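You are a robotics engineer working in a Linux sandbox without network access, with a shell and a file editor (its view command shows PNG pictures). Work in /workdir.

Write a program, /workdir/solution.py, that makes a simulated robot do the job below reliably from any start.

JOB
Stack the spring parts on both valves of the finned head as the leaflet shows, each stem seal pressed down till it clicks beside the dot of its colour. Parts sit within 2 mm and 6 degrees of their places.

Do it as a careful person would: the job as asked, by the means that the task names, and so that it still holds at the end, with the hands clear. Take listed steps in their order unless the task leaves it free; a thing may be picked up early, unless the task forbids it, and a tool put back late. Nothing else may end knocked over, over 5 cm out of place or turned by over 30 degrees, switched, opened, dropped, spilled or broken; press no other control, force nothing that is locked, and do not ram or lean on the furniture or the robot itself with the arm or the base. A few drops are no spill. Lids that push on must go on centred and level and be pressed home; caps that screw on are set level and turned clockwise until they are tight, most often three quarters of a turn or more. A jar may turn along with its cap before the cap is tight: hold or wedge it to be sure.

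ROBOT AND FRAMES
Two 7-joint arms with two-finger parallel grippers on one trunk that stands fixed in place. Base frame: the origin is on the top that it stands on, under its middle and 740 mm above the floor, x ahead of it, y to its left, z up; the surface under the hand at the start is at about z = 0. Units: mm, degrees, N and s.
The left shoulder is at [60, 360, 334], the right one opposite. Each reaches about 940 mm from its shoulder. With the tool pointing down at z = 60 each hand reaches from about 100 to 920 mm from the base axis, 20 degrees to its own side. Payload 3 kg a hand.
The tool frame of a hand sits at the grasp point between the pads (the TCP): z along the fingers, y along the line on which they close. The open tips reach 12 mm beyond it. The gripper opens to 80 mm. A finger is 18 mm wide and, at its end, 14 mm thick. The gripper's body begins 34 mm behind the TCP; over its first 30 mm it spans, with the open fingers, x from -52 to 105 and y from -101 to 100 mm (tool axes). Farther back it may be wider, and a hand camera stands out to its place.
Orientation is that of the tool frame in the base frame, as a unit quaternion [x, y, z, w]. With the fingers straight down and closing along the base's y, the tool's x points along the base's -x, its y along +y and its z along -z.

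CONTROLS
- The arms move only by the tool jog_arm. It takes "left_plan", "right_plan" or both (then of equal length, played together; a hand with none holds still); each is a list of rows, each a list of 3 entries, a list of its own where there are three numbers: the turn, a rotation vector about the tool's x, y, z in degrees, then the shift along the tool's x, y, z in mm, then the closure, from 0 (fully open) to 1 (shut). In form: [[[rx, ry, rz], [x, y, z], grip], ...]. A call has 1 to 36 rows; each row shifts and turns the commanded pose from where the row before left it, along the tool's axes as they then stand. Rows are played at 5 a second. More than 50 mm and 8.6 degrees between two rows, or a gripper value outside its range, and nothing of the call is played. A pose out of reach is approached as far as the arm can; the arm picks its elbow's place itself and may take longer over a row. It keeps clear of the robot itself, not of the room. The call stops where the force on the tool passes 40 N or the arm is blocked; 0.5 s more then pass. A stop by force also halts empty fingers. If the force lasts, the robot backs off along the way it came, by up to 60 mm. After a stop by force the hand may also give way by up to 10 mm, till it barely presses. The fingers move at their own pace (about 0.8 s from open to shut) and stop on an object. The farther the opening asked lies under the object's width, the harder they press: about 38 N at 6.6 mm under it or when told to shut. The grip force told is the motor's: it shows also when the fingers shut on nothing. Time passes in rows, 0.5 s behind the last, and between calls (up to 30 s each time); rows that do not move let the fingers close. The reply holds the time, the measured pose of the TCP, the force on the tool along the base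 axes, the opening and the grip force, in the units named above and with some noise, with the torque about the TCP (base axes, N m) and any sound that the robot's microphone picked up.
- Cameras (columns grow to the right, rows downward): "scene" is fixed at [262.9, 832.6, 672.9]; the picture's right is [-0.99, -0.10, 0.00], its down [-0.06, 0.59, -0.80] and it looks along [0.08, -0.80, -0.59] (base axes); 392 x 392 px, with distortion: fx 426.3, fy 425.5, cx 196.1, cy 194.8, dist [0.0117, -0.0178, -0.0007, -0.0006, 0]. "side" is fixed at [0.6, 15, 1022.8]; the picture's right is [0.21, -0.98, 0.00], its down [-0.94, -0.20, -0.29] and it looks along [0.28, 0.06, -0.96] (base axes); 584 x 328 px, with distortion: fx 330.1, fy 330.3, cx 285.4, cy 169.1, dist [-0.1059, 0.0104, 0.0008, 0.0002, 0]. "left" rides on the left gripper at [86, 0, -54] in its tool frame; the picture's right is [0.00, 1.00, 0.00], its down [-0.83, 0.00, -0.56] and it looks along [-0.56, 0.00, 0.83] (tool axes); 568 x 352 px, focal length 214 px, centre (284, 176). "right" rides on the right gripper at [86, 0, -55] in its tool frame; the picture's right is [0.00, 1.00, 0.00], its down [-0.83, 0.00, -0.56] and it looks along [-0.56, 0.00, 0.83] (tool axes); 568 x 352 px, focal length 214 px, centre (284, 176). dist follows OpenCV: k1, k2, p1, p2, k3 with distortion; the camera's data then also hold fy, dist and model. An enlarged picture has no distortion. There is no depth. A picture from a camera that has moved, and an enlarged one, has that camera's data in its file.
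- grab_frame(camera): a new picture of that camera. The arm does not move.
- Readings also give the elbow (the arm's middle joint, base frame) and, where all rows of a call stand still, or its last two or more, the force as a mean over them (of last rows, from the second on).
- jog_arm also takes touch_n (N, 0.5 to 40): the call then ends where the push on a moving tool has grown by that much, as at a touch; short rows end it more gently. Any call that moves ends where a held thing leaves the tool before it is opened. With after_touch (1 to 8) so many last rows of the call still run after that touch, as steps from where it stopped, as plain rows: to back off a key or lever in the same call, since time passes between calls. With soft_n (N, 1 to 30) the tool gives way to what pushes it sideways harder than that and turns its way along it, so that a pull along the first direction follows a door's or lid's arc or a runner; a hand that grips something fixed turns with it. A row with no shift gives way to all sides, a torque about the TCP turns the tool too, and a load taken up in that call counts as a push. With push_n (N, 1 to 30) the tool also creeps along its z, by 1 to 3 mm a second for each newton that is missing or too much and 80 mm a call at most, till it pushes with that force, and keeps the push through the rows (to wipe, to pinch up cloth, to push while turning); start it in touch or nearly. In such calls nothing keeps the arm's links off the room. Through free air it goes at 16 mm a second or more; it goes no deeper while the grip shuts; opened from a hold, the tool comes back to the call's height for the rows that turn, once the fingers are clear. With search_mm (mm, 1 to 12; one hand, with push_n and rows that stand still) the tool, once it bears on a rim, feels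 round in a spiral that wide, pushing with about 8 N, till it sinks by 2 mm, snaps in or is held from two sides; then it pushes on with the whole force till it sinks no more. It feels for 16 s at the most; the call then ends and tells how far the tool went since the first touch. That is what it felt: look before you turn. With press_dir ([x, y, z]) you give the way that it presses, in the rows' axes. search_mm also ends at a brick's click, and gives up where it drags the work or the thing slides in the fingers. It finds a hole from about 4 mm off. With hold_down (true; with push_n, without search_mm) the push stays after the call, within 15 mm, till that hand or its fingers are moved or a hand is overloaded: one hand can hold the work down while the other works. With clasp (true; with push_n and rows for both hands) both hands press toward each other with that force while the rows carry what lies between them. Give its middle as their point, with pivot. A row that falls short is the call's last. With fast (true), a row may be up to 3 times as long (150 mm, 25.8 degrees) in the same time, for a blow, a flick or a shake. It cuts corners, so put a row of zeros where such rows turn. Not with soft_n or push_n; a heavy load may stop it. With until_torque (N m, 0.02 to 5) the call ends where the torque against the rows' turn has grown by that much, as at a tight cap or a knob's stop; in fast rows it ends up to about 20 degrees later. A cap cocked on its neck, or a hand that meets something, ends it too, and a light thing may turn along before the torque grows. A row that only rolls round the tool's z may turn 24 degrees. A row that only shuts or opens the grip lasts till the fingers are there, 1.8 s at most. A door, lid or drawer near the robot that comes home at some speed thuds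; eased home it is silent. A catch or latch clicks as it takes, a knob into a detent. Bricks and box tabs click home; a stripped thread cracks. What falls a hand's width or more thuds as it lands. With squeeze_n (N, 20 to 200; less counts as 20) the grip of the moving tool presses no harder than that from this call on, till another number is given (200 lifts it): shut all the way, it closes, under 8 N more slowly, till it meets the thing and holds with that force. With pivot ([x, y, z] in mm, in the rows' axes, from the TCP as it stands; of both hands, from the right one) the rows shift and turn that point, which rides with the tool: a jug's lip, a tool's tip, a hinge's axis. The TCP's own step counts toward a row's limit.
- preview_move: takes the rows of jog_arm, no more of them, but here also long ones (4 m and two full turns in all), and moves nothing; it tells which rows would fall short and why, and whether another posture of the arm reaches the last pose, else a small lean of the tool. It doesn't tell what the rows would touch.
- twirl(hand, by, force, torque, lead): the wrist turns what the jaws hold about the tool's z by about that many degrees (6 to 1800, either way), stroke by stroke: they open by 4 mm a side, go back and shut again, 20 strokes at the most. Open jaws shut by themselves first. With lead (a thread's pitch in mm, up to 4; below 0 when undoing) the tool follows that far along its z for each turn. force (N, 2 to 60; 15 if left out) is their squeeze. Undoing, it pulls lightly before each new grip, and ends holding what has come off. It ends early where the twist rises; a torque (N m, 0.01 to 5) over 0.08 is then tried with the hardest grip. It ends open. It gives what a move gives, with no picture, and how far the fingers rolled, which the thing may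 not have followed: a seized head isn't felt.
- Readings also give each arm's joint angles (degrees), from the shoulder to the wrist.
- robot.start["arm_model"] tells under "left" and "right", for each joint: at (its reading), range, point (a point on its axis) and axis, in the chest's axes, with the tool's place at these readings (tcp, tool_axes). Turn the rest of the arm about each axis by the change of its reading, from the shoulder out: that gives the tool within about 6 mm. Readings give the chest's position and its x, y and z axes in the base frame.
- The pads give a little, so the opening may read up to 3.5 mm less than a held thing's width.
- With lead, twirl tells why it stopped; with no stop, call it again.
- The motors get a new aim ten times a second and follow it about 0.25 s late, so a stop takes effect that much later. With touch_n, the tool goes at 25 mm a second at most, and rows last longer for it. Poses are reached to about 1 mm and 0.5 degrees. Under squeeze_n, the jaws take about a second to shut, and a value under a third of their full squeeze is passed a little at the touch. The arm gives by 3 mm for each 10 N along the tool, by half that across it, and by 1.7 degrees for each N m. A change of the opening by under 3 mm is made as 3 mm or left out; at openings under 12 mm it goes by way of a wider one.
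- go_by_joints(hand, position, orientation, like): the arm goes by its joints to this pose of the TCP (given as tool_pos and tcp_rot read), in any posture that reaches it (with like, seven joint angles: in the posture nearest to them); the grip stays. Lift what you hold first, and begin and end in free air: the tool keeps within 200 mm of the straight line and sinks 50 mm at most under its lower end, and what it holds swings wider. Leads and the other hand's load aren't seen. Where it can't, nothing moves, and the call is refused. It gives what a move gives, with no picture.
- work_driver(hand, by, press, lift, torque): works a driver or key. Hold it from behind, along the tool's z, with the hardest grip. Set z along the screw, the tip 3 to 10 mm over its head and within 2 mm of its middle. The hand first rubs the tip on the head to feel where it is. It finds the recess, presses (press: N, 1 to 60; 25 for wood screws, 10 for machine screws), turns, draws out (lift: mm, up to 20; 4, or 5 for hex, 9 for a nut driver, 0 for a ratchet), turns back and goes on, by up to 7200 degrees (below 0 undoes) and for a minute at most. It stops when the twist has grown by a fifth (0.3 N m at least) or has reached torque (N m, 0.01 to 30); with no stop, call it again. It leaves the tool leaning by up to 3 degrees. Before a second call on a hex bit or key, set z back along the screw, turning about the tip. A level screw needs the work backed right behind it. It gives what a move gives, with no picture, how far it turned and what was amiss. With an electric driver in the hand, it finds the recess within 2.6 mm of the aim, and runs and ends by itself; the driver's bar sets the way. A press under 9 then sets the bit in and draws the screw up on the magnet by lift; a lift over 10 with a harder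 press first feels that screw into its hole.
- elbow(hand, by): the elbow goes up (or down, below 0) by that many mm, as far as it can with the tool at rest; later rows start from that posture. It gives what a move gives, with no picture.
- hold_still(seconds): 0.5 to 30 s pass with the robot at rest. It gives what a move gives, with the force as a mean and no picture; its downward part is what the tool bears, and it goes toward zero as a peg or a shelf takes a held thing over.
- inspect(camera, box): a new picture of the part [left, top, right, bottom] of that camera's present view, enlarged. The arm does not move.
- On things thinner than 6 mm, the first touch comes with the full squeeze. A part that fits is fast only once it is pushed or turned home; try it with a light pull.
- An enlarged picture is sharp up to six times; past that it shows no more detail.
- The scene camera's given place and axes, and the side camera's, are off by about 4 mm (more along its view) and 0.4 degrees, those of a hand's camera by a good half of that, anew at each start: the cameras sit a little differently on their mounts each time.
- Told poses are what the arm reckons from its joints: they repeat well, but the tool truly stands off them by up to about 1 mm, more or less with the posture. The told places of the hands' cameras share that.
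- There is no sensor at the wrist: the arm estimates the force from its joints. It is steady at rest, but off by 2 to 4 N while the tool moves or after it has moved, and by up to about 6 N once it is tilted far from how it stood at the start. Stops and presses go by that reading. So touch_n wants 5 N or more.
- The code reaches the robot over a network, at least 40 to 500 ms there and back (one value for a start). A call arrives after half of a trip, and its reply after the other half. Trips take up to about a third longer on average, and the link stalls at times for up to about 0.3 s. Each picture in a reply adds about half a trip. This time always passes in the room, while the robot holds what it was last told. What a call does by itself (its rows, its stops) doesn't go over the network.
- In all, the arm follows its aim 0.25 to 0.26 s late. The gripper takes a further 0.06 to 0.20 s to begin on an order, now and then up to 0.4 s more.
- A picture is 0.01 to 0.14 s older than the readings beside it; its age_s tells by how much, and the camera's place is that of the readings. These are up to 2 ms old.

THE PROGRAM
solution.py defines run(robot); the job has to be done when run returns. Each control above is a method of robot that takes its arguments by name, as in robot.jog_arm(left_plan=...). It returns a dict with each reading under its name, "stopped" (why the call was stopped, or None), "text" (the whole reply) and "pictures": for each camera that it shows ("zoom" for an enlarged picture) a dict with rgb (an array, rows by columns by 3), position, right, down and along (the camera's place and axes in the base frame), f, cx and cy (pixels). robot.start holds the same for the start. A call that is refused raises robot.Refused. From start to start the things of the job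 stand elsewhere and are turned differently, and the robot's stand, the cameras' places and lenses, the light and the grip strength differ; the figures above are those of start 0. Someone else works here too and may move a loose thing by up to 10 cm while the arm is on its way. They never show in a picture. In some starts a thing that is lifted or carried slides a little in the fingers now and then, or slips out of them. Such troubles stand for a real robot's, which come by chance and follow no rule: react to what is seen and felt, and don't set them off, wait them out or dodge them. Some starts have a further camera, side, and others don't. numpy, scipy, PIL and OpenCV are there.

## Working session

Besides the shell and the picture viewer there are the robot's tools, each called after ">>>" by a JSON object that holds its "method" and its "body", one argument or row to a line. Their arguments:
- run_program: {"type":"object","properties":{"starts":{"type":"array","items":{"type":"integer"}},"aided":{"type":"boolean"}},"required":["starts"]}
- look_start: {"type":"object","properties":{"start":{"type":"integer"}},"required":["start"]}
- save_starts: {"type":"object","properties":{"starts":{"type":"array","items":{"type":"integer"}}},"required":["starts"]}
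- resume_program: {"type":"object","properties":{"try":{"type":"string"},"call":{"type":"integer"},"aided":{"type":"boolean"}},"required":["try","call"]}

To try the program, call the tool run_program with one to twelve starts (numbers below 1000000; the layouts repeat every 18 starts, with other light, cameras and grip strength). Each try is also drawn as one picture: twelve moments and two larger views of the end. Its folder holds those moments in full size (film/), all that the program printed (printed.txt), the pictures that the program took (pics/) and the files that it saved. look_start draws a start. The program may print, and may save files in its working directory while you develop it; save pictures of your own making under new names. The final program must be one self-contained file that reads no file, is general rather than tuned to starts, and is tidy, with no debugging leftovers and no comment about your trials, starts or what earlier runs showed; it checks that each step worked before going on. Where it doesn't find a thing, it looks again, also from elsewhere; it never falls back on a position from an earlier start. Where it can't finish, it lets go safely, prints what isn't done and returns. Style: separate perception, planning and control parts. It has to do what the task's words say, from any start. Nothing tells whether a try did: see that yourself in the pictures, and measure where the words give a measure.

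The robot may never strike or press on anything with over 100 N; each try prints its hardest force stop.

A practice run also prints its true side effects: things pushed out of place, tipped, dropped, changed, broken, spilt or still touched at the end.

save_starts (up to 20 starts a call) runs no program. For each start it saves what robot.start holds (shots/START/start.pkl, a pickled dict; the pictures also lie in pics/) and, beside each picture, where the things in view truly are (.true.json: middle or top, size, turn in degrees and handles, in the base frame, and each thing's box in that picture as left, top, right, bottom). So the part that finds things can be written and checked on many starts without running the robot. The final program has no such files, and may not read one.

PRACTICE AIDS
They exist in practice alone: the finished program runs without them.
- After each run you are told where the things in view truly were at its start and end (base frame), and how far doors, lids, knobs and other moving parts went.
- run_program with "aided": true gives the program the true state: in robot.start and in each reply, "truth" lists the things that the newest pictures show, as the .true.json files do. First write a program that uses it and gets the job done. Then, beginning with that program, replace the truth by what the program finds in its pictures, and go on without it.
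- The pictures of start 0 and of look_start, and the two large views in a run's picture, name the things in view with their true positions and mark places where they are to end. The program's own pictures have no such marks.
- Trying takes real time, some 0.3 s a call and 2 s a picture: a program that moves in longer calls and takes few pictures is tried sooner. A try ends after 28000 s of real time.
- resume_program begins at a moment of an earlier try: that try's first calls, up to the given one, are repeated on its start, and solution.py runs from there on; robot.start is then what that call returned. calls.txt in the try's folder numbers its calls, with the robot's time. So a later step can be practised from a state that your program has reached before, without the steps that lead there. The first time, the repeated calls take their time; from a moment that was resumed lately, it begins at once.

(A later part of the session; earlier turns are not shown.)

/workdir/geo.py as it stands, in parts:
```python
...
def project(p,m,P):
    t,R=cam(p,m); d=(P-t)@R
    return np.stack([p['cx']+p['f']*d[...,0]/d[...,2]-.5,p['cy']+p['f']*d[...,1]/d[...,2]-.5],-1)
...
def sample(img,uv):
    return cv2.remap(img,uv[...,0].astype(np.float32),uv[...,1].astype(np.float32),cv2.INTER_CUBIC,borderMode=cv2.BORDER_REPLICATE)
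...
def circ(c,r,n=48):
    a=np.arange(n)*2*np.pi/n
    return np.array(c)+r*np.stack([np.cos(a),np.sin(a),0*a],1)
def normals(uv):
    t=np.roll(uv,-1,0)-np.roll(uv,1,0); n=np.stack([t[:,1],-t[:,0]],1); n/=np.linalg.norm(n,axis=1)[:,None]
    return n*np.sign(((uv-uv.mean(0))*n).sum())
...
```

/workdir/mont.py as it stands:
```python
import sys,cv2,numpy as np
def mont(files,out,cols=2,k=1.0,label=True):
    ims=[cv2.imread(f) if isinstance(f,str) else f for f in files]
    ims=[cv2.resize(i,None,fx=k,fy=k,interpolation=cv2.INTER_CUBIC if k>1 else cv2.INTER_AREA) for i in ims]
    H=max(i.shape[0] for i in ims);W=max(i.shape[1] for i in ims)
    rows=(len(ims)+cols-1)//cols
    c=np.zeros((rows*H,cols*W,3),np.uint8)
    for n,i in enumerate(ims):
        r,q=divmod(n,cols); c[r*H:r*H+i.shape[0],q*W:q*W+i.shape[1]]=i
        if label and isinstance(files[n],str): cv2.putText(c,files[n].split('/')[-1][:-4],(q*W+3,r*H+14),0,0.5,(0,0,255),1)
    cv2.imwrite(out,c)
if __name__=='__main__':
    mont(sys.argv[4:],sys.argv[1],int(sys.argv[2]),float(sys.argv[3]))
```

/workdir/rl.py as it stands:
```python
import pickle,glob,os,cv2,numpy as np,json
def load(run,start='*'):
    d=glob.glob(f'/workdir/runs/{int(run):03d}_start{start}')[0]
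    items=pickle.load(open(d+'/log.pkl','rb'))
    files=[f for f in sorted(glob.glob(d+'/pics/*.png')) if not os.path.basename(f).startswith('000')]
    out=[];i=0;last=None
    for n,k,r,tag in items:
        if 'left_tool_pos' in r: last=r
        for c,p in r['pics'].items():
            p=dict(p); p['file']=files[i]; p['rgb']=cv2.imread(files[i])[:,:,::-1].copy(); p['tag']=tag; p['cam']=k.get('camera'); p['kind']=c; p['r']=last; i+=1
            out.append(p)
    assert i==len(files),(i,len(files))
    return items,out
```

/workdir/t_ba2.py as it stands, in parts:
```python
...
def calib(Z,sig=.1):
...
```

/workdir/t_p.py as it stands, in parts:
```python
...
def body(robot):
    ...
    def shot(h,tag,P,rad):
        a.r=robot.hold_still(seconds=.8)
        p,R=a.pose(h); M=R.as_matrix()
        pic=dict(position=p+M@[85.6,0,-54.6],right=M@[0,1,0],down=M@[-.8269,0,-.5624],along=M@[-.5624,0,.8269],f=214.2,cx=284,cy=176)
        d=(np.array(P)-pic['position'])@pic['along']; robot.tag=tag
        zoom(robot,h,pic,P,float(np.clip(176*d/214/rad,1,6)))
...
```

View /workdir/v/a.png

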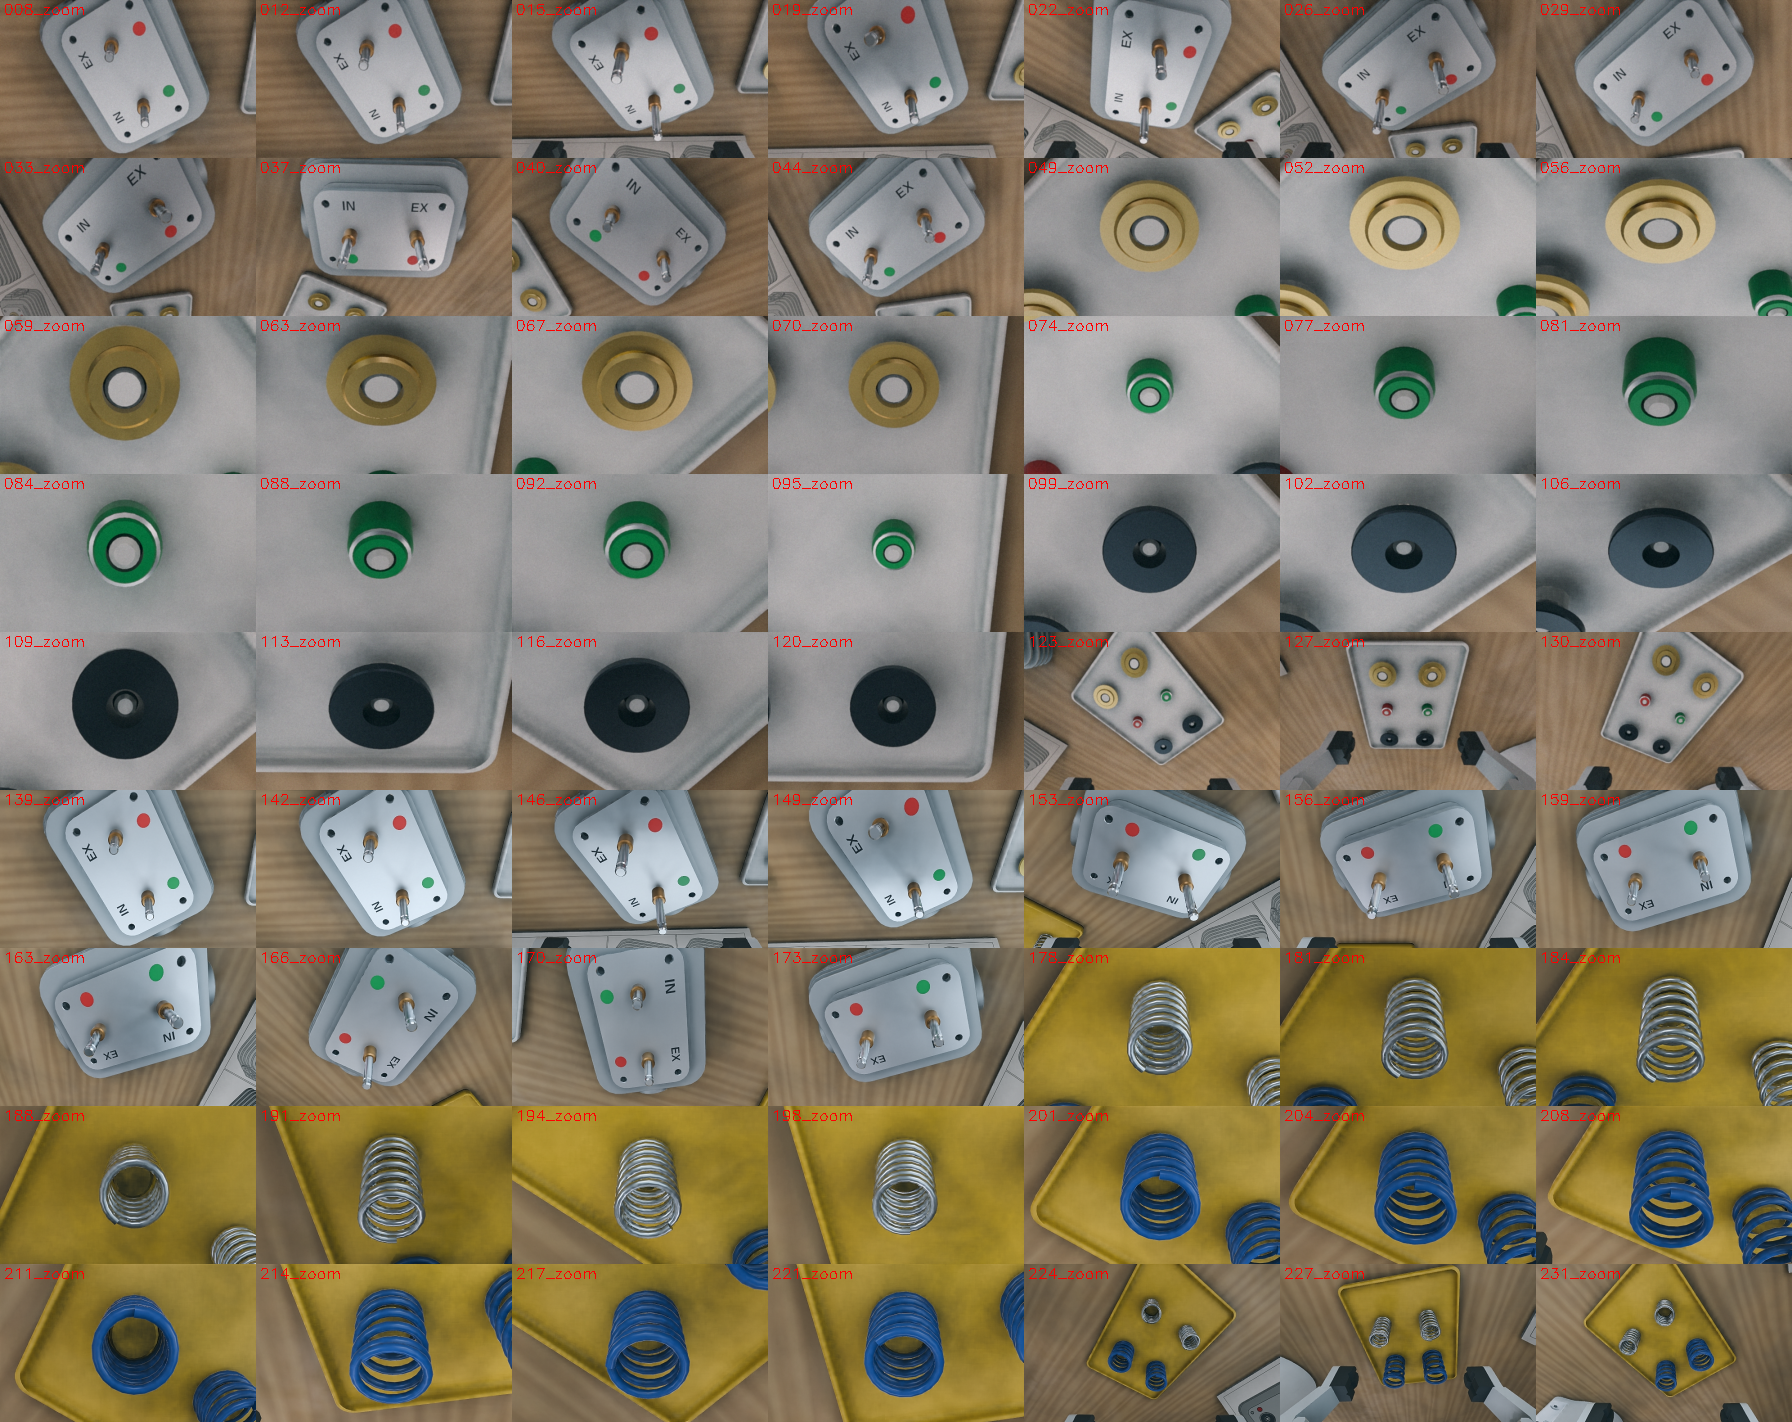

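```bash
cd /workdir; cat > t_m.py <<'E'
from geo import *
import rl,mont,t_ba2
it,P=rl.load(14)
M={}
for h in ('right','left'):
    Z=[p for p in P if p['tag']=='head' and p['cam']==h]
    x,n,rms,sd=t_ba2.calib(Z); M[h]=x[:6]; print(h,n,rms,np.round(x,2),np.round(sd,2))
np.savez('cal14.npz',**M)
def field(p):
    im=cv2.GaussianBlur(p['rgb'].astype(np.float32),(0,0),1.)
    gx=cv2.Sobel(im,cv2.CV_32F,1,0)/8; gy=cv2.Sobel(im,cv2.CV_32F,0,1)/8
    a,b,c=(gx*gx).sum(2),(gy*gy).sum(2),(gx*gy).sum(2)
    return np.dstack([a-b,2*c])/(np.sqrt(a+b+1e-6)*(np.sqrt(a+b)+25))[...,None]
def circ_score(Z,m,c,r,n=48):
    s=0
    for p in Z:
        uv=project(p,m,circ(c,r,n)); nn=normals(uv); E=cv2.remap(p['E'],uv[None,:,0].astype(np.float32),uv[None,:,1].astype(np.float32),cv2.INTER_LINEAR)[0]
        s+=np.mean(E[:,0]*(nn[:,0]**2-nn[:,1]**2)+E[:,1]*2*nn[:,0]*nn[:,1])
    return s/len(Z)
if __name__=='__main__':
  from scipy.optimize import minimize
  from scipy.ndimage import maximum_filter
  ims=[]
  for tag,c,r0 in (('seat',[272,155,18],6.5),('seal',[272,210,17],3.9),('ret',[272,265,20],14.2)):
    Z=[p for p in P if p['tag']==tag]
    for p in Z: p['E']=field(p)
    best=None
    for dx in (-.4,0,.4):
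      for dy in (-.4,0,.4):
        x0=np.r_[c,r0]+[dx,dy,0,0]
        s=minimize(lambda x:-circ_score(Z,M['right'],x[:3],x[3]),x0,method='Nelder-Mead',options=dict(initial_simplex=np.vstack([x0,x0+np.eye(4)*.3]),xatol=.01))
        if best is None or s.fun<best.fun: best=s
    print(tag,np.round(best.x,2),best.fun)
    rs=np.arange(2,17,.1); zs=np.arange(22,3,-.1)
    S=np.array([[circ_score(Z,M['right'],[*best.x[:2],z],r,32) for r in rs] for z in zs])
    pk=np.argwhere((S==maximum_filter(S,5))&(S>.08))
    for i,j in sorted(pk,key=lambda k:-S[k[0],k[1]])[:12]: print('   r %.1f z %.1f s %.2f'%(rs[j],zs[i],S[i,j]))
    ims.append(cv2.applyColorMap(np.clip(S/S.max()*255,0,255).astype(np.uint8),cv2.COLORMAP_INFERNO))
  mont.mont(ims,'v/a.png',3,3)
E
time python3 t_m.py
```

```text
right 20 0.07819972755784727 [ 5.0000e-01  1.9500e+00 -9.0000e-01 -1.3000e-01 -4.0000e-02 -1.4000e-01
  3.0174e+02  2.3060e+01 -1.5143e+02] [0.14 0.15 0.15 0.04 0.05 0.08 0.06 0.05 0.11]
left 22 0.08842105668068297 [-2.2600e+00  7.7000e-01  1.7300e+00  1.9000e-01 -2.1000e-01 -1.5000e-01
  3.0152e+02  2.3100e+01 -1.5116e+02] [0.13 0.12 0.12 0.04 0.04 0.07 0.05 0.04 0.09]
seat [272.8  155.08  17.93   6.2 ] -0.49802432760678245
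   r 4.6 z 17.0 s 0.60
   r 6.2 z 17.9 s 0.50
   r 15.5 z 15.4 s 0.36
   r 11.1 z 16.9 s 0.31
   r 10.1 z 17.9 s 0.28
   r 11.3 z 15.9 s 0.24
   r 10.3 z 13.4 s 0.15
   r 9.7 z 12.2 s 0.14
   r 9.2 z 11.5 s 0.14
   r 9.1 z 11.9 s 0.14
   r 8.4 z 11.0 s 0.11
   r 8.5 z 10.4 s 0.11
seal [272.79 209.96  17.04   3.06] -0.6291285294654098
   r 3.1 z 17.0 s 0.62
   r 6.2 z 16.2 s 0.55
   r 6.8 z 14.4 s 0.40
   r 7.0 z 15.5 s 0.40
   r 2.1 z 18.3 s 0.24
   r 7.5 z 4.9 s 0.23
   r 7.5 z 12.4 s 0.23
   r 5.3 z 14.4 s 0.22
   r 7.6 z 13.9 s 0.20
   r 4.6 z 19.1 s 0.18
   r 4.3 z 19.8 s 0.17
   r 7.1 z 18.1 s 0.16
ret [272.72 264.88  19.79  14.4 ] -0.49412996420998206
   r 2.1 z 17.3 s 0.56
   r 14.4 z 19.8 s 0.50
   r 3.1 z 16.2 s 0.27
   r 5.2 z 20.1 s 0.23
   r 12.9 z 13.3 s 0.09
   r 3.4 z 18.0 s 0.08
real	0m45.440s
user	0m45.391s
sys	0m0.204s
```

View /workdir/v/a.png

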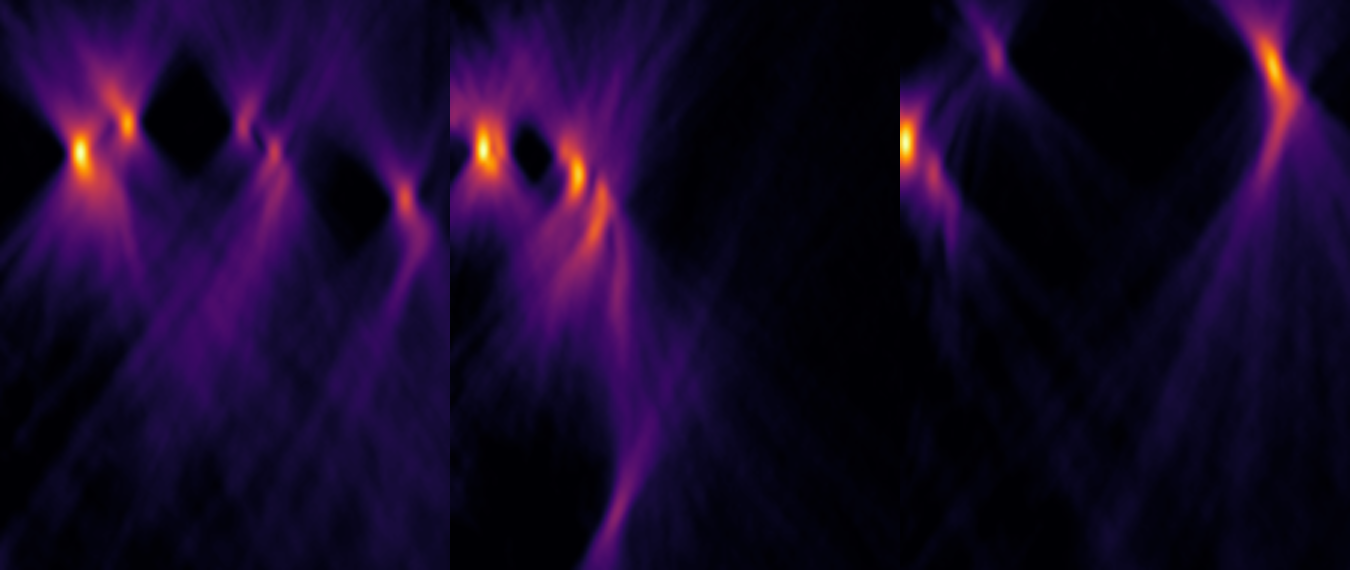

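```bash
cd /workdir; cat > t_m2.py <<'E'
from geo import *
import rl,mont
from t_m import field,M,P
from scipy.optimize import minimize
ims=[]
for tag,c,R,rho,H in (('inner',[270,-236.7],10.1,.9,35),('outer',[282,-306],13.4,1.6,40)):
    Z=[p for p in P if p['tag']==tag]
    th=np.radians(np.arange(0,360,1.)); zs=np.arange(H+8,2,-.125)
    T,Zz=np.meshgrid(th,zs)
    W=np.stack([c[0]+R*np.cos(T),c[1]+R*np.sin(T),Zz],-1)
    for p in [Z[2],Z[4],Z[5]]:
        im=sample(p['rgb'],project(p,M['left'],W))[:,:,::-1].copy()
        for z in range(5,H+8,5):
            y=int((H+8-z)*8); cv2.line(im,(0,y),(12,y),(0,0,255)); cv2.putText(im,str(z-5),(12,y+4),0,.35,(0,0,255))
        ims.append(im)
mont.mont(ims,'v/a.png',3,1.4)
E
python3 t_m2.py >/dev/null; python3 mont.py v/b.png 3 1 runs/014_start2/pics/{184,191,188,208,214,211}_zoom.png
```

```text
(no output)
```

View /workdir/v/a.png

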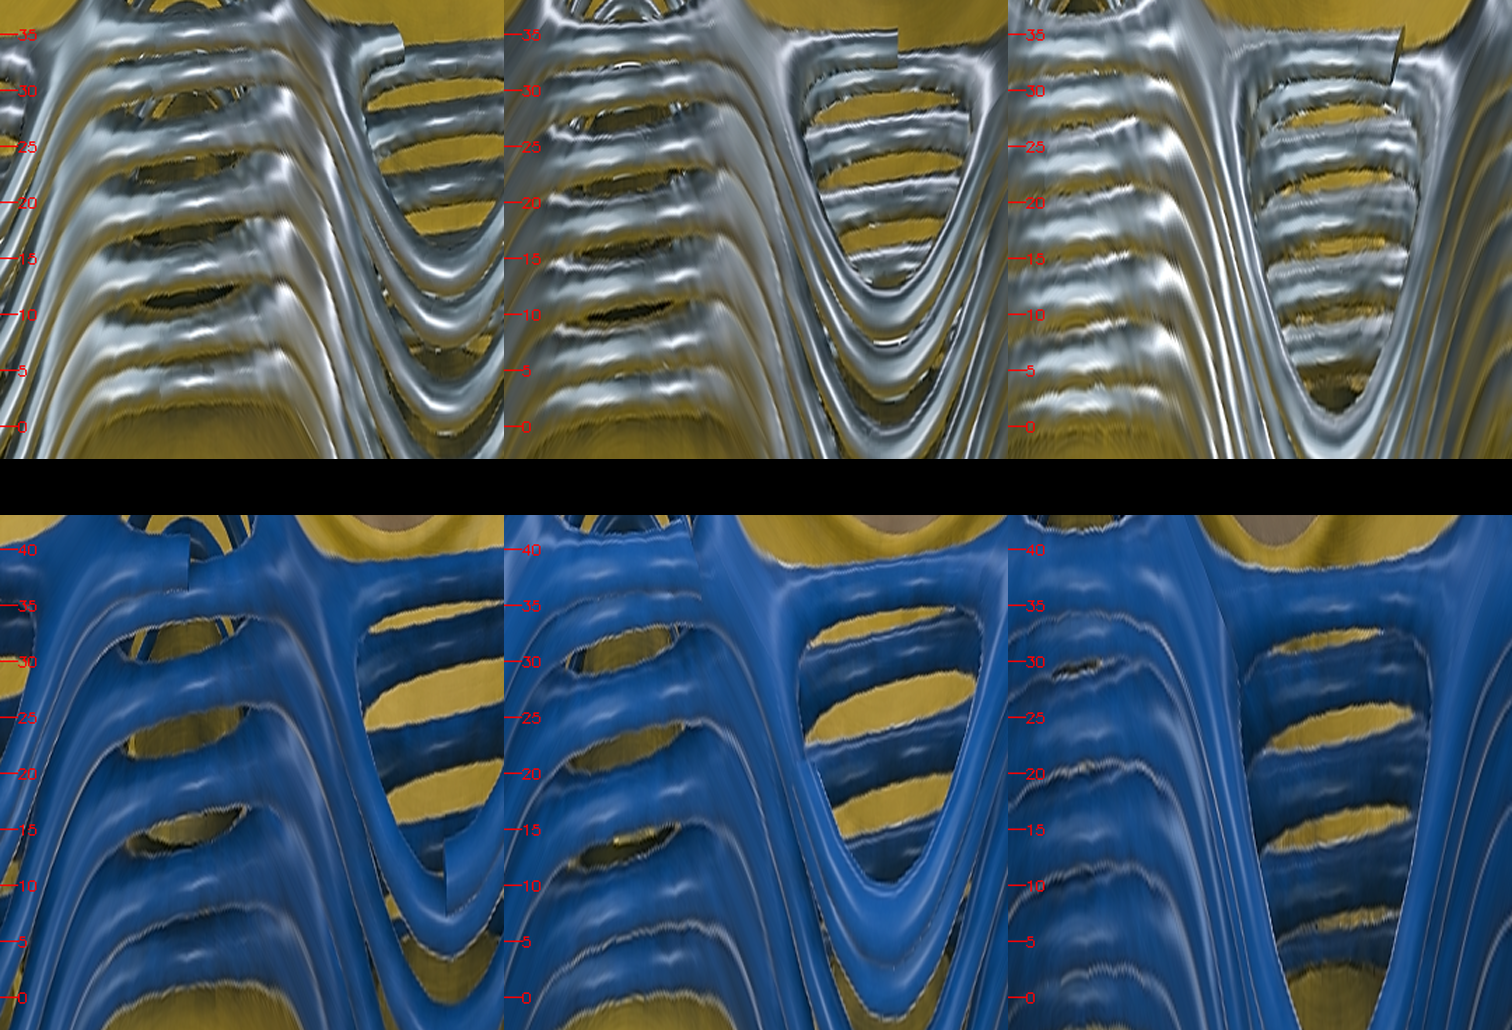

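View /workdir/v/b.png

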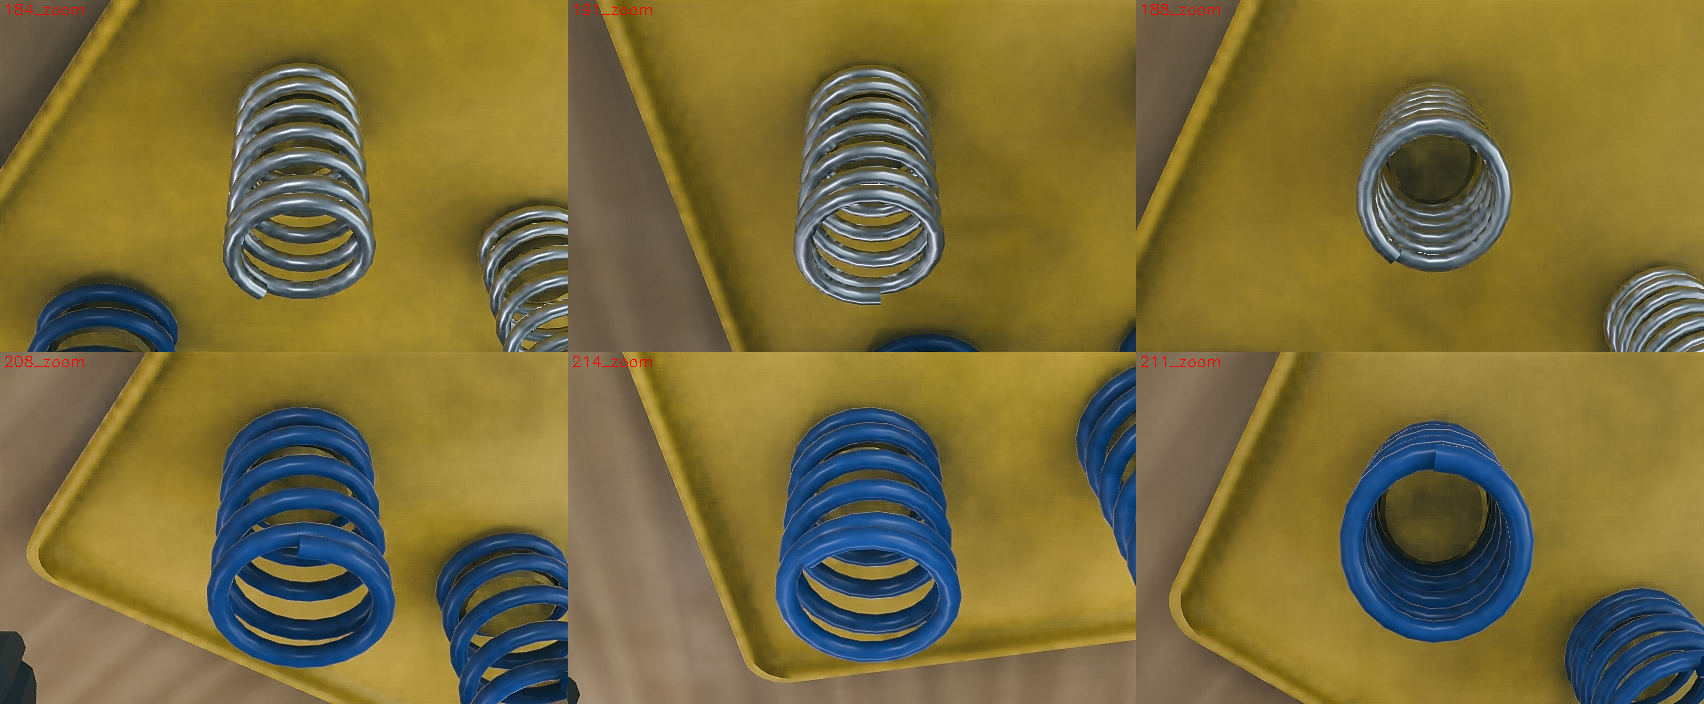

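```bash
mkdir -p /workdir/src; cd /workdir; cat > src/a_geometry.py <<'E'
"""Stack the spring parts on both valves of the finned head.

The leaflet's order is: seats, stem seals (each pressed till it clicks, beside the dot of its
colour), inner springs, outer springs, retainers.

The file has five parts: geometry, the models of the things, perception (pictures to poses),
planning (poses to clear ways) and control (the arms, and the job itself).
Units are mm, degrees, N and s. Poses are in the base frame unless a name says otherwise.
"""
from dataclasses import dataclass
from functools import cached_property

import cv2
import numpy as np
from scipy.optimize import least_squares
from scipy.spatial.transform import Rotation


# ======================================================================================
# Geometry
# ======================================================================================

X, Y, Z = np.eye(3)


def vec(*values):
    return np.array(values, float)


def unit(v):
    return v / np.maximum(np.linalg.norm(v, axis=-1, keepdims=True), 1e-9)


def norm(v):
    return float(np.linalg.norm(v))


def turn(rotvec):
    """The rotation matrix of a rotation vector in degrees."""
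    return Rotation.from_rotvec(np.radians(rotvec)).as_matrix()


def rotvec(matrix):
    return np.degrees(Rotation.from_matrix(matrix).as_rotvec())


def swing(a, b):
    """The smallest rotation that takes the unit vector a to b."""
    axis = np.cross(a, b)
    return turn(unit(axis) * np.degrees(np.arctan2(norm(axis), a @ b)))


def bearing(v):
    return float(np.degrees(np.arctan2(v[1], v[0])))


def wrapped(angle):
    return (angle + 180.0) % 360.0 - 180.0


class Pose:
    """A rigid frame. pose @ other chains two frames; pose @ points carries points out of it."""

    def __init__(self, p=(0, 0, 0), R=None):
        self.p = np.array(p, float)
        self.R = np.eye(3) if R is None else np.array(R, float)

    def __matmul__(self, other):
        if isinstance(other, Pose):
            return Pose(self.R @ other.p + self.p, self.R @ other.R)
        return np.asarray(other, float) @ self.R.T + self.p

    def inv(self):
        return Pose(-self.R.T @ self.p, self.R.T)

    def shifted(self, by):
        return Pose(self.p + by, self.R)

    def turned(self, by):
        """Turned about its own origin by a rotation vector in the outer frame."""
        return Pose(self.p, turn(by) @ self.R)

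    @property
    def axis(self):
        return self.R[:, 2]

    @property
    def lean(self):
        """The angle between its z and the vertical."""
        return float(np.degrees(np.arccos(np.clip(self.R[2, 2], -1, 1))))

E
cat > src/b_models.py <<'E'

# ======================================================================================
# Models. Each shape tells which points are inside it and which edges it shows to an eye,
# both in its own frame.
# ======================================================================================

def circle(radius, centre, count):
    """Points on a level circle, and the tangents there."""
    a = np.arange(count) * 2 * np.pi / count
    c, s, zero = np.cos(a), np.sin(a), np.zeros(count)
    return centre + radius * np.stack([c, s, zero], 1), np.stack([-s, c, zero], 1)


def joined(curves):
    return tuple(np.concatenate(parts) for parts in zip(*curves))


class Turned:
    """A solid of revolution, from its section: corners (radius, z), z from its underside."""

    GRAIN = 0.05
    spins = (0,)

    def __init__(self, section):
        section = np.array(section, float)
        self.radius, self.height = section[:, 0].max(), np.ptp(section[:, 1])
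        self.section = section - (0, self.height / 2)
        size = np.ceil(vec(self.height, self.radius) / self.GRAIN).astype(int) + 2
        filled = cv2.fillPoly(np.zeros(size, np.uint8), [np.rint(section / self.GRAIN).astype(np.int32)], 1)
        self.filled = cv2.erode(filled, np.ones((3, 3)), borderValue=0).astype(bool)

    def inside(self, q):
        row = np.rint((q[..., 2] + self.height / 2) / self.GRAIN).astype(int)
        col = np.rint(np.hypot(q[..., 0], q[..., 1]) / self.GRAIN).astype(int)
        rows, cols = self.filled.shape
        return self.filled[np.clip(row, 0, rows - 1), np.clip(col, 0, cols - 1)]

    def edges(self, eye):
        curves = [circle(r, z * Z, int(16 + 3.5 * r)) for r, z in self.section]
        wall = self.section[self.section[:, 0] == self.radius, 1]
        distance = np.hypot(eye[0], eye[1])
        if np.ptp(wall) > 5 and distance > 2 * self.radius:
            for side in (-1, 1):
                a = np.arctan2(eye[1], eye[0]) + side * np.arccos(self.radius / distance)
                line = [(self.radius * np.cos(a), self.radius * np.sin(a), z)
                        for z in np.arange(wall.min() + 0.5, wall.max())]
                curves.append((np.array(line), np.tile(Z, (len(line), 1))))
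        return joined(curves)

    def skin(self):
        """Points amid its faces."""
        middles = (self.section + np.roll(self.section, 1, 0)) / 2
        lengths = np.linalg.norm(self.section - np.roll(self.section, 1, 0), axis=1)
        return np.concatenate([circle(r, z * Z, int(r * length / 2) + 1)[0]
                               for (r, z), length in zip(middles, lengths)])


class Coil:
    """A right-handed spring whose end turns are closed up."""

    spins = tuple(range(0, 360, 20))

    def __init__(self, radius, height, wire, turns, end_turns, end_rise):
        self.radius, self.height, self.wire, self.turns = radius, height, wire, turns
        top = height / 2 - wire
        self.knots = (0, end_turns, turns - end_turns, turns), (-top, end_rise - top, top - end_rise, top)
        t = np.arange(0.02, turns, 1 / 37)
        self.line = self.at(t)
        self.tangents = unit(self.at(t + 0.01) - self.at(t - 0.01))

    def at(self, t):
        r = self.radius - self.wire
        return np.stack([r * np.cos(2 * np.pi * t), r * np.sin(2 * np.pi * t), np.interp(t, *self.knots)], -1)

    def inside(self, q):
        phase = np.arctan2(q[..., 1], q[..., 0]) / (2 * np.pi) % 1
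        t = np.rint(np.interp(q[..., 2], *self.knots[::-1]) - phase) + phase
        t += 1.0 * (t < 0) - 1.0 * (t > self.turns)
        across = np.hypot(q[..., 0], q[..., 1]) - (self.radius - self.wire)
        return np.hypot(across, q[..., 2] - np.interp(t, *self.knots)) < 0.93 * self.wire

    def edges(self, eye):
        out = self.wire * unit(np.cross(self.tangents, eye - self.line))
        return joined([(self.line + out, self.tangents), (self.line - out, self.tangents)])

    def skin(self):
        return self.line * (self.radius / (self.radius - self.wire), ) * (1, 1, 0) + self.line * Z


DECK_Z = 58.1                                   # the head's top face over the table
STEM_HEIGHT = 49.0                              # over the deck
VALVES = {"red": vec(29, 0, 0), "green": vec(-29, 0, 0)}
DOTS = {colour: valve - 26 * Y for colour, valve in VALVES.items()}


class Head:
    """The finned head: origin amid the deck, x from the green valve to the red one."""

    radius, height = 60.0, 100.0
    spins = (0,)
    holes = [vec(x, y, 0) for x in (-48, 48) for y in (-27, 27)]

    def inside(self, q):
        r, z = np.hypot(np.abs(q[..., 0]) - VALVES["red"][0], q[..., 1]), q[..., 2]
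        return (z > 0) & (z < STEM_HEIGHT + 1) & (r < np.where(z < 15, 7, 4.5))

    def edges(self, eye):
        return joined([circle(5.25, dot, 48) for dot in DOTS.values()]
                      + [circle(2.9, hole, 20) for hole in self.holes])


HEAD = Head()
SHAPES = {
    "seat": Turned([(6.25, 0), (15.5, 0), (15.5, 2.5), (11.1, 2.5), (11.1, 4), (10.1, 5), (6.25, 5)]),
    "seal": Turned([(6.1, 0), (7.5, 0), (7.5, 8.6), (6.2, 11.2), (5.6, 12), (3.9, 12), (3.9, 7), (6.1, 7)]),
    "retainer": Turned([(3.9, 0), (8.5, 0), (8.5, 6), (14.5, 6), (14.5, 8.5), (14, 9), (5.2, 9)]),
    "inner": Coil(11, 35, 1.0, 7.0, 0.8, 1.5),
    "outer": Coil(15, 40, 1.6, 5.6, 0.8, 2.0),
}

E
cat > src/c_fit.py <<'E'

# ======================================================================================
# Perception
# ======================================================================================

def sample(image, uv, how=cv2.INTER_LINEAR):
    uv = np.atleast_2d(uv).astype(np.float32)
    grid = uv if uv.ndim == 3 else uv[:, None]
    values = cv2.remap(image, grid[..., 0], grid[..., 1], how, borderMode=cv2.BORDER_REPLICATE)
    return values if uv.ndim == 3 else values[:, 0]


def told_camera(picture):
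    axes = np.array([picture["right"], picture["down"], picture["along"]], float).T
    left, _, right = np.linalg.svd(axes)
    return Pose(picture["position"], left @ right)


class View:
    """A hand camera's picture, with the poses of the camera and of its tool."""

    def __init__(self, picture, correction, tool=None, screens=()):
        self.rgb = np.asarray(picture["rgb"], np.float32)
        self.f = float(picture["f"])
        self.centre = vec(picture["cx"], picture["cy"]) - 0.5
        self.told = told_camera(picture)
        self.camera = self.told @ correction
        self.tool = tool
        self.screens = list(screens)            # (shape, pose) of things that hide others

    def project(self, points):
        q = (np.asarray(points, float) - self.camera.p) @ self.camera.R
        return self.centre + self.f * q[..., :2] / np.maximum(q[..., 2:], 1e-3)

    def rays(self, uv):
        xy = (np.asarray(uv, float) - self.centre) / self.f
        return np.concatenate([xy, np.ones_like(xy[..., :1])], -1) @ self.camera.R.T

    def on_level(self, uv, z):
        """Where the rays of these pixels meet the height z."""
        rays = self.rays(uv)
        return self.camera.p + rays * (z - self.camera.p[2]) / np.minimum(rays[..., 2:], -1e-3)

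    def depth(self, points):
        return (points - self.camera.p) @ self.camera.axis

    def shows(self, uv, margin=3):
        size = self.rgb.shape[1::-1]
        return np.all((uv > margin) & (uv < np.subtract(size, margin + 1)), axis=-1)

    @cached_property
    def smooth(self):
        return cv2.GaussianBlur(self.rgb, (0, 0), 0.7)

    def edge_field(self, blur):
        """Per pixel, the edge's normal as a doubled angle; its length nears 1 at clear edges."""
        image = cv2.GaussianBlur(self.rgb, (0, 0), 0.9)
        gx, gy = (cv2.Sobel(image, cv2.CV_32F, *d, scale=1 / 8) for d in ((1, 0), (0, 1)))
        xx, yy, xy = (gx * gx).sum(2), (gy * gy).sum(2), (gx * gy).sum(2)
        size = np.sqrt(xx + yy) + 1e-3
        field = np.dstack([xx - yy, 2 * xy]) / (size * (size + 8))[..., None]
        return cv2.GaussianBlur(field, (0, 0), blur)


def hidden(points, eye, screens):
    """Which points lie behind one of the screens, a list of (shape, pose), for this eye."""
    covered = np.zeros(len(points), bool)
    for shape, pose in screens:
        into = pose.inv()
        start = into @ points
        ray = unit(into @ eye - start)
        reach = np.hypot(shape.radius, shape.height / 2)
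        nearest = -np.sum(start * ray, 1)
        half = np.sqrt(np.maximum(reach ** 2 - np.sum(start ** 2, 1) + nearest ** 2, 0))
        near, far = np.maximum(nearest - half, 0.3), nearest + half
        ask = np.flatnonzero((half > 0) & (far > near) & ~covered)
        steps = near[ask, None] + (far - near)[ask, None] * np.linspace(0, 1, 40) ** 1.3
        covered[ask] = shape.inside(start[ask, None] + steps[..., None] * ray[ask, None]).any(1)
    return covered


def visible_edges(shape, pose, view):
    """The model's edge points that the view should show, their pixels and their normals there."""
    points, tangents = shape.edges(pose.inv() @ view.camera.p)
    points, tangents = pose @ points, tangents @ pose.R.T
    uv = view.project(points)
    keep = view.shows(uv) & ~hidden(points, view.camera.p, [(shape, pose)] + view.screens)
    along = unit(view.project(points + 0.1 * tangents) - uv)
    return points[keep], uv[keep], along[keep, ::-1] * (1, -1)


def snap(view, uv, normals, reach):
    """The signed distance to the best edge within reach along each normal, and its weight."""
    step, span = 0.25, 3
    s = np.arange(-reach - (span + 1) * step, reach + (span + 1.5) * step, step)
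    profile = sample(view.smooth, uv[:, None] + s[None, :, None] * normals[:, None], cv2.INTER_CUBIC)
    slope = np.linalg.norm(profile[:, 2 * span:] - profile[:, :-2 * span], axis=2) / (2 * span * step)
    before, here, after = slope[:, :-2], slope[:, 1:-1], slope[:, 2:]
    s = s[span + 1:-span - 1]
    peaks = np.where((here >= before) & (here > after), here, 0)
    k, best = np.arange(len(uv)), (np.sqrt(peaks) / (1 + (s / reach) ** 2)).argmax(1)
    a, b, c = before[k, best], here[k, best], after[k, best]
    offset = s[best] + step * np.clip(0.5 * (a - c) / np.minimum(a - 2 * b + c, -1e-6), -1, 1)
    return offset, peaks[k, best] ** 2 / (peaks[k, best] ** 2 + 6.0 ** 2)


def refine(shape, pose, views, spread, reaches=(4, 3, 2, 1.5, 1.5)):
    """Move the model till its edges lie on the pictures' edges.

    spread tells how far the pose may be off: three shifts and three turns, along the base's axes.
    """
    guess, stiffness = pose, np.diag(1 / np.square(spread))
    for reach in reaches:
        rows, gaps, trust = [np.zeros((0, 6))], [[]], [[]]
        for view in views:
            points, uv, normals = visible_edges(shape, pose, view)
            if len(points):
                offset, weight = snap(view, uv, normals, reach)
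                slant = -np.sum(normals * (uv - view.centre), 1, keepdims=True)
                pull = np.hstack([view.f * normals, slant]) @ view.camera.R.T / view.depth(points)[:, None]
                rows.append(np.hstack([pull, np.radians(np.cross(points - pose.p, pull))]))
                gaps.append(offset)
                trust.append(weight)
        rows, gaps, trust = np.concatenate(rows), np.concatenate(gaps), np.concatenate(trust)
        drift = np.concatenate([pose.p - guess.p, rotvec(pose.R @ guess.R.T)])
        step = np.zeros(6)
        for _ in range(5):
            weight = 0.5 * trust / (1 + ((gaps - rows @ step) / (0.4 * reach)) ** 2) ** 2
            step = np.linalg.solve(rows.T * weight @ rows + stiffness, rows.T * weight @ gaps - stiffness @ drift)
        pose = pose.shifted(step[:3]).turned(step[3:])
    return pose


def agreement(shape, pose, view):
    """From 0 to 1: the share of the model's visible edges that the picture has, too."""
    _, uv, normals = visible_edges(shape, pose, view)
    if len(uv) < 25:
        return 0.0
    offset, weight = snap(view, uv, normals, 2.0)
    return float(np.mean(weight * np.exp(-(offset / 1.2) ** 2)))

E
cat > dev.py <<'E'
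import glob,os
_src=''.join(open(f).read() for f in sorted(glob.glob('/workdir/src/[a-y]_*.py')))
exec(compile(_src,'/workdir/_all.py','exec'))
open('/workdir/_all.py','w').write(_src)
import rl,mont
np.set_printoptions(suppress=True,precision=2,linewidth=200)
def corr(m): return Pose(m[:3],turn(m[3:6]))
def overlay(view,items,k=1,crop=None):
    im=cv2.resize(view.rgb[:,:,::-1].clip(0,255).astype(np.uint8),None,fx=k,fy=k,interpolation=cv2.INTER_CUBIC)
    for shape,pose in items:
        _,uv,_=visible_edges(shape,pose,view)
        for u in uv: cv2.circle(im,tuple(np.rint(((u+.5)*k-.5)*16).astype(int)),12,(255,0,255),-1,cv2.LINE_AA,4)
    if crop is not None:
        c=(view.project(items[0][1].p)*k).astype(int); r=int(crop*view.f/view.depth(items[0][1].p)*k)
        im=cv2.copyMakeBorder(im,r,r,r,r,0)[c[1]:c[1]+2*r,c[0]:c[0]+2*r]
        im=cv2.resize(im,(400,400),interpolation=cv2.INTER_AREA)
    return im
E
cat > t_m3.py <<'E'
from dev import *
it,P=rl.load(14); M=np.load('cal14.npz')
ims=[]
for tag,c,mk,x0 in (('inner',[270.5,-236.7,22.5],lambda x:Coil(x[0],x[1],x[2],7.0,x[3],x[4]),[11,35,1,.8,1.5]),('outer',[282.5,-306,25],lambda x:Coil(x[0],x[1],x[2],5.6,x[3],x[4]),[15,40,1.6,.8,2.])):
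    V=[View(p,corr(M['left'])) for p in P if p['tag']==tag]
    pose=Pose(c,turn([0,0,-80.])); x=np.array(x0,float)
    for rep in range(8):
        sh=mk(x); pose=refine(sh,pose,V,[3,3,3,.05,.05,.05 if rep<3 else 3],(4,2) if rep<2 else (2,))
        obs=[]
        for v in V:
            pts,tan=sh.edges(pose.inv()@v.camera.p); W=pose@pts; uv=v.project(W)
            keep=~hidden(W,v.camera.p,[(sh,pose)]); al=unit(v.project(W+.1*tan@pose.R.T)-uv); n=al[:,::-1]*(1,-1)
            off,w=snap(v,uv,n,3 if rep<4 else 1.5); obs.append((v,keep,uv+off[:,None]*n,n,w))
        def res(y):
            s=mk(y[:5]); q=pose.shifted(y[5:8])
            return np.concatenate([(np.sum((v.project(q@s.edges(q.inv()@v.camera.p)[0])-t)*n,1)*np.sqrt(w))[k] for v,k,t,n,w in obs])
        s=least_squares(res,np.r_[x,0,0,0],loss='cauchy',f_scale=.5,diff_step=None); x=s.x[:5]; pose=pose.shifted(s.x[5:])
        print(tag,x,pose.p,rotvec(pose.R),np.median(np.abs(s.fun)),[round(agreement(mk(x),pose,v),2) for v in V])
    ims+=[overlay(V[i],[(mk(x),pose)],2,25) for i in (0,2,4,5)]
mont.mont(ims,'v/a.png',4,1)
E
time python3 t_m3.py
```

```text
inner [10.97 34.59  0.99  0.75  0.95] [ 270.58 -236.86   22.26] [  0.     0.01 -80.  ] 0.8818543945039989 [0.56, 0.47, 0.47, 0.48, 0.53, 0.54, 0.5]
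inner [10.94 34.61  0.98  0.75  0.89] [ 270.61 -236.92   22.15] [  0.02   0.02 -80.  ] 0.8363752765350769 [0.56, 0.48, 0.5, 0.49, 0.55, 0.54, 0.52]
inner [10.91 34.63  0.97  0.76  0.85] [ 270.62 -236.94   22.11] [  0.02   0.03 -80.  ] 0.8199460529226249 [0.57, 0.49, 0.51, 0.5, 0.55, 0.54, 0.51]
inner [10.9  34.61  0.96  0.76  0.81] [ 270.62 -236.96   22.09] [  0.03   0.04 -79.56] 0.8153760438032418 [0.58, 0.5, 0.51, 0.5, 0.54, 0.53, 0.51]
inner [10.89 34.61  0.96  0.75  0.79] [ 270.63 -236.94   22.11] [  0.02   0.05 -78.92] 0.46379452414140665 [0.58, 0.5, 0.51, 0.51, 0.54, 0.53, 0.51]
inner [10.88 34.55  0.95  0.75  0.74] [ 270.63 -236.95   22.12] [  0.02   0.05 -78.3 ] 0.45955046920238707 [0.57, 0.5, 0.51, 0.51, 0.53, 0.54, 0.51]
inner [10.87 34.48  0.95  0.75  0.73] [ 270.63 -236.96   22.13] [  0.01   0.06 -77.48] 0.4811420911750151 [0.58, 0.49, 0.51, 0.52, 0.53, 0.51, 0.52]
inner [10.85 34.4   0.94  0.76  0.74] [ 270.61 -236.99   22.12] [  0.02   0.06 -77.08] 0.46460879110976094 [0.58, 0.51, 0.5, 0.53, 0.52, 0.51, 0.53]
outer [14.91 40.27  1.64  0.92  2.67] [ 282.55 -305.98   25.09] [  0.02   0.01 -80.  ] 0.7407409024954568 [0.59, 0.51, 0.61, 0.57, 0.64, 0.54, 0.7]
outer [14.85 40.3   1.67  0.98  2.78] [ 282.56 -305.92   25.2 ] [  0.05   0.03 -80.  ] 0.6160128638390198 [0.66, 0.65, 0.72, 0.59, 0.73, 0.59, 0.71]
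outer [14.82 40.42  1.7   1.03  2.99] [ 282.53 -305.86   25.26] [  0.06   0.04 -80.  ] 0.5561090341778268 [0.71, 0.73, 0.74, 0.57, 0.74, 0.68, 0.68]
outer [14.82 40.61  1.72  1.06  3.22] [ 282.51 -305.85   25.28] [  0.07   0.05 -79.17] 0.5279286175710528 [0.74, 0.73, 0.74, 0.58, 0.75, 0.7, 0.67]
outer [14.82 40.63  1.72  1.07  3.28] [ 282.51 -305.86   25.28] [  0.06   0.04 -78.04] 0.4674495525642304 [0.73, 0.75, 0.75, 0.6, 0.75, 0.7, 0.68]
outer [14.83 40.61  1.73  1.07  3.28] [ 282.52 -305.87   25.29] [  0.06   0.03 -77.07] 0.44488237821386134 [0.73, 0.74, 0.74, 0.59, 0.77, 0.69, 0.7]
outer [14.83 40.64  1.73  1.08  3.3 ] [ 282.51 -305.87   25.31] [  0.06   0.02 -75.82] 0.44102960914140815 [0.72, 0.75, 0.76, 0.59, 0.77, 0.68, 0.7]
outer [14.83 40.66  1.73  1.08  3.31] [ 282.52 -305.86   25.32] [  0.06  -0.   -75.16] 0.44287928074398664 [0.72, 0.76, 0.75, 0.6, 0.77, 0.67, 0.69]
real	0m2.940s
user	0m4.434s
sys	0m0.228s
```

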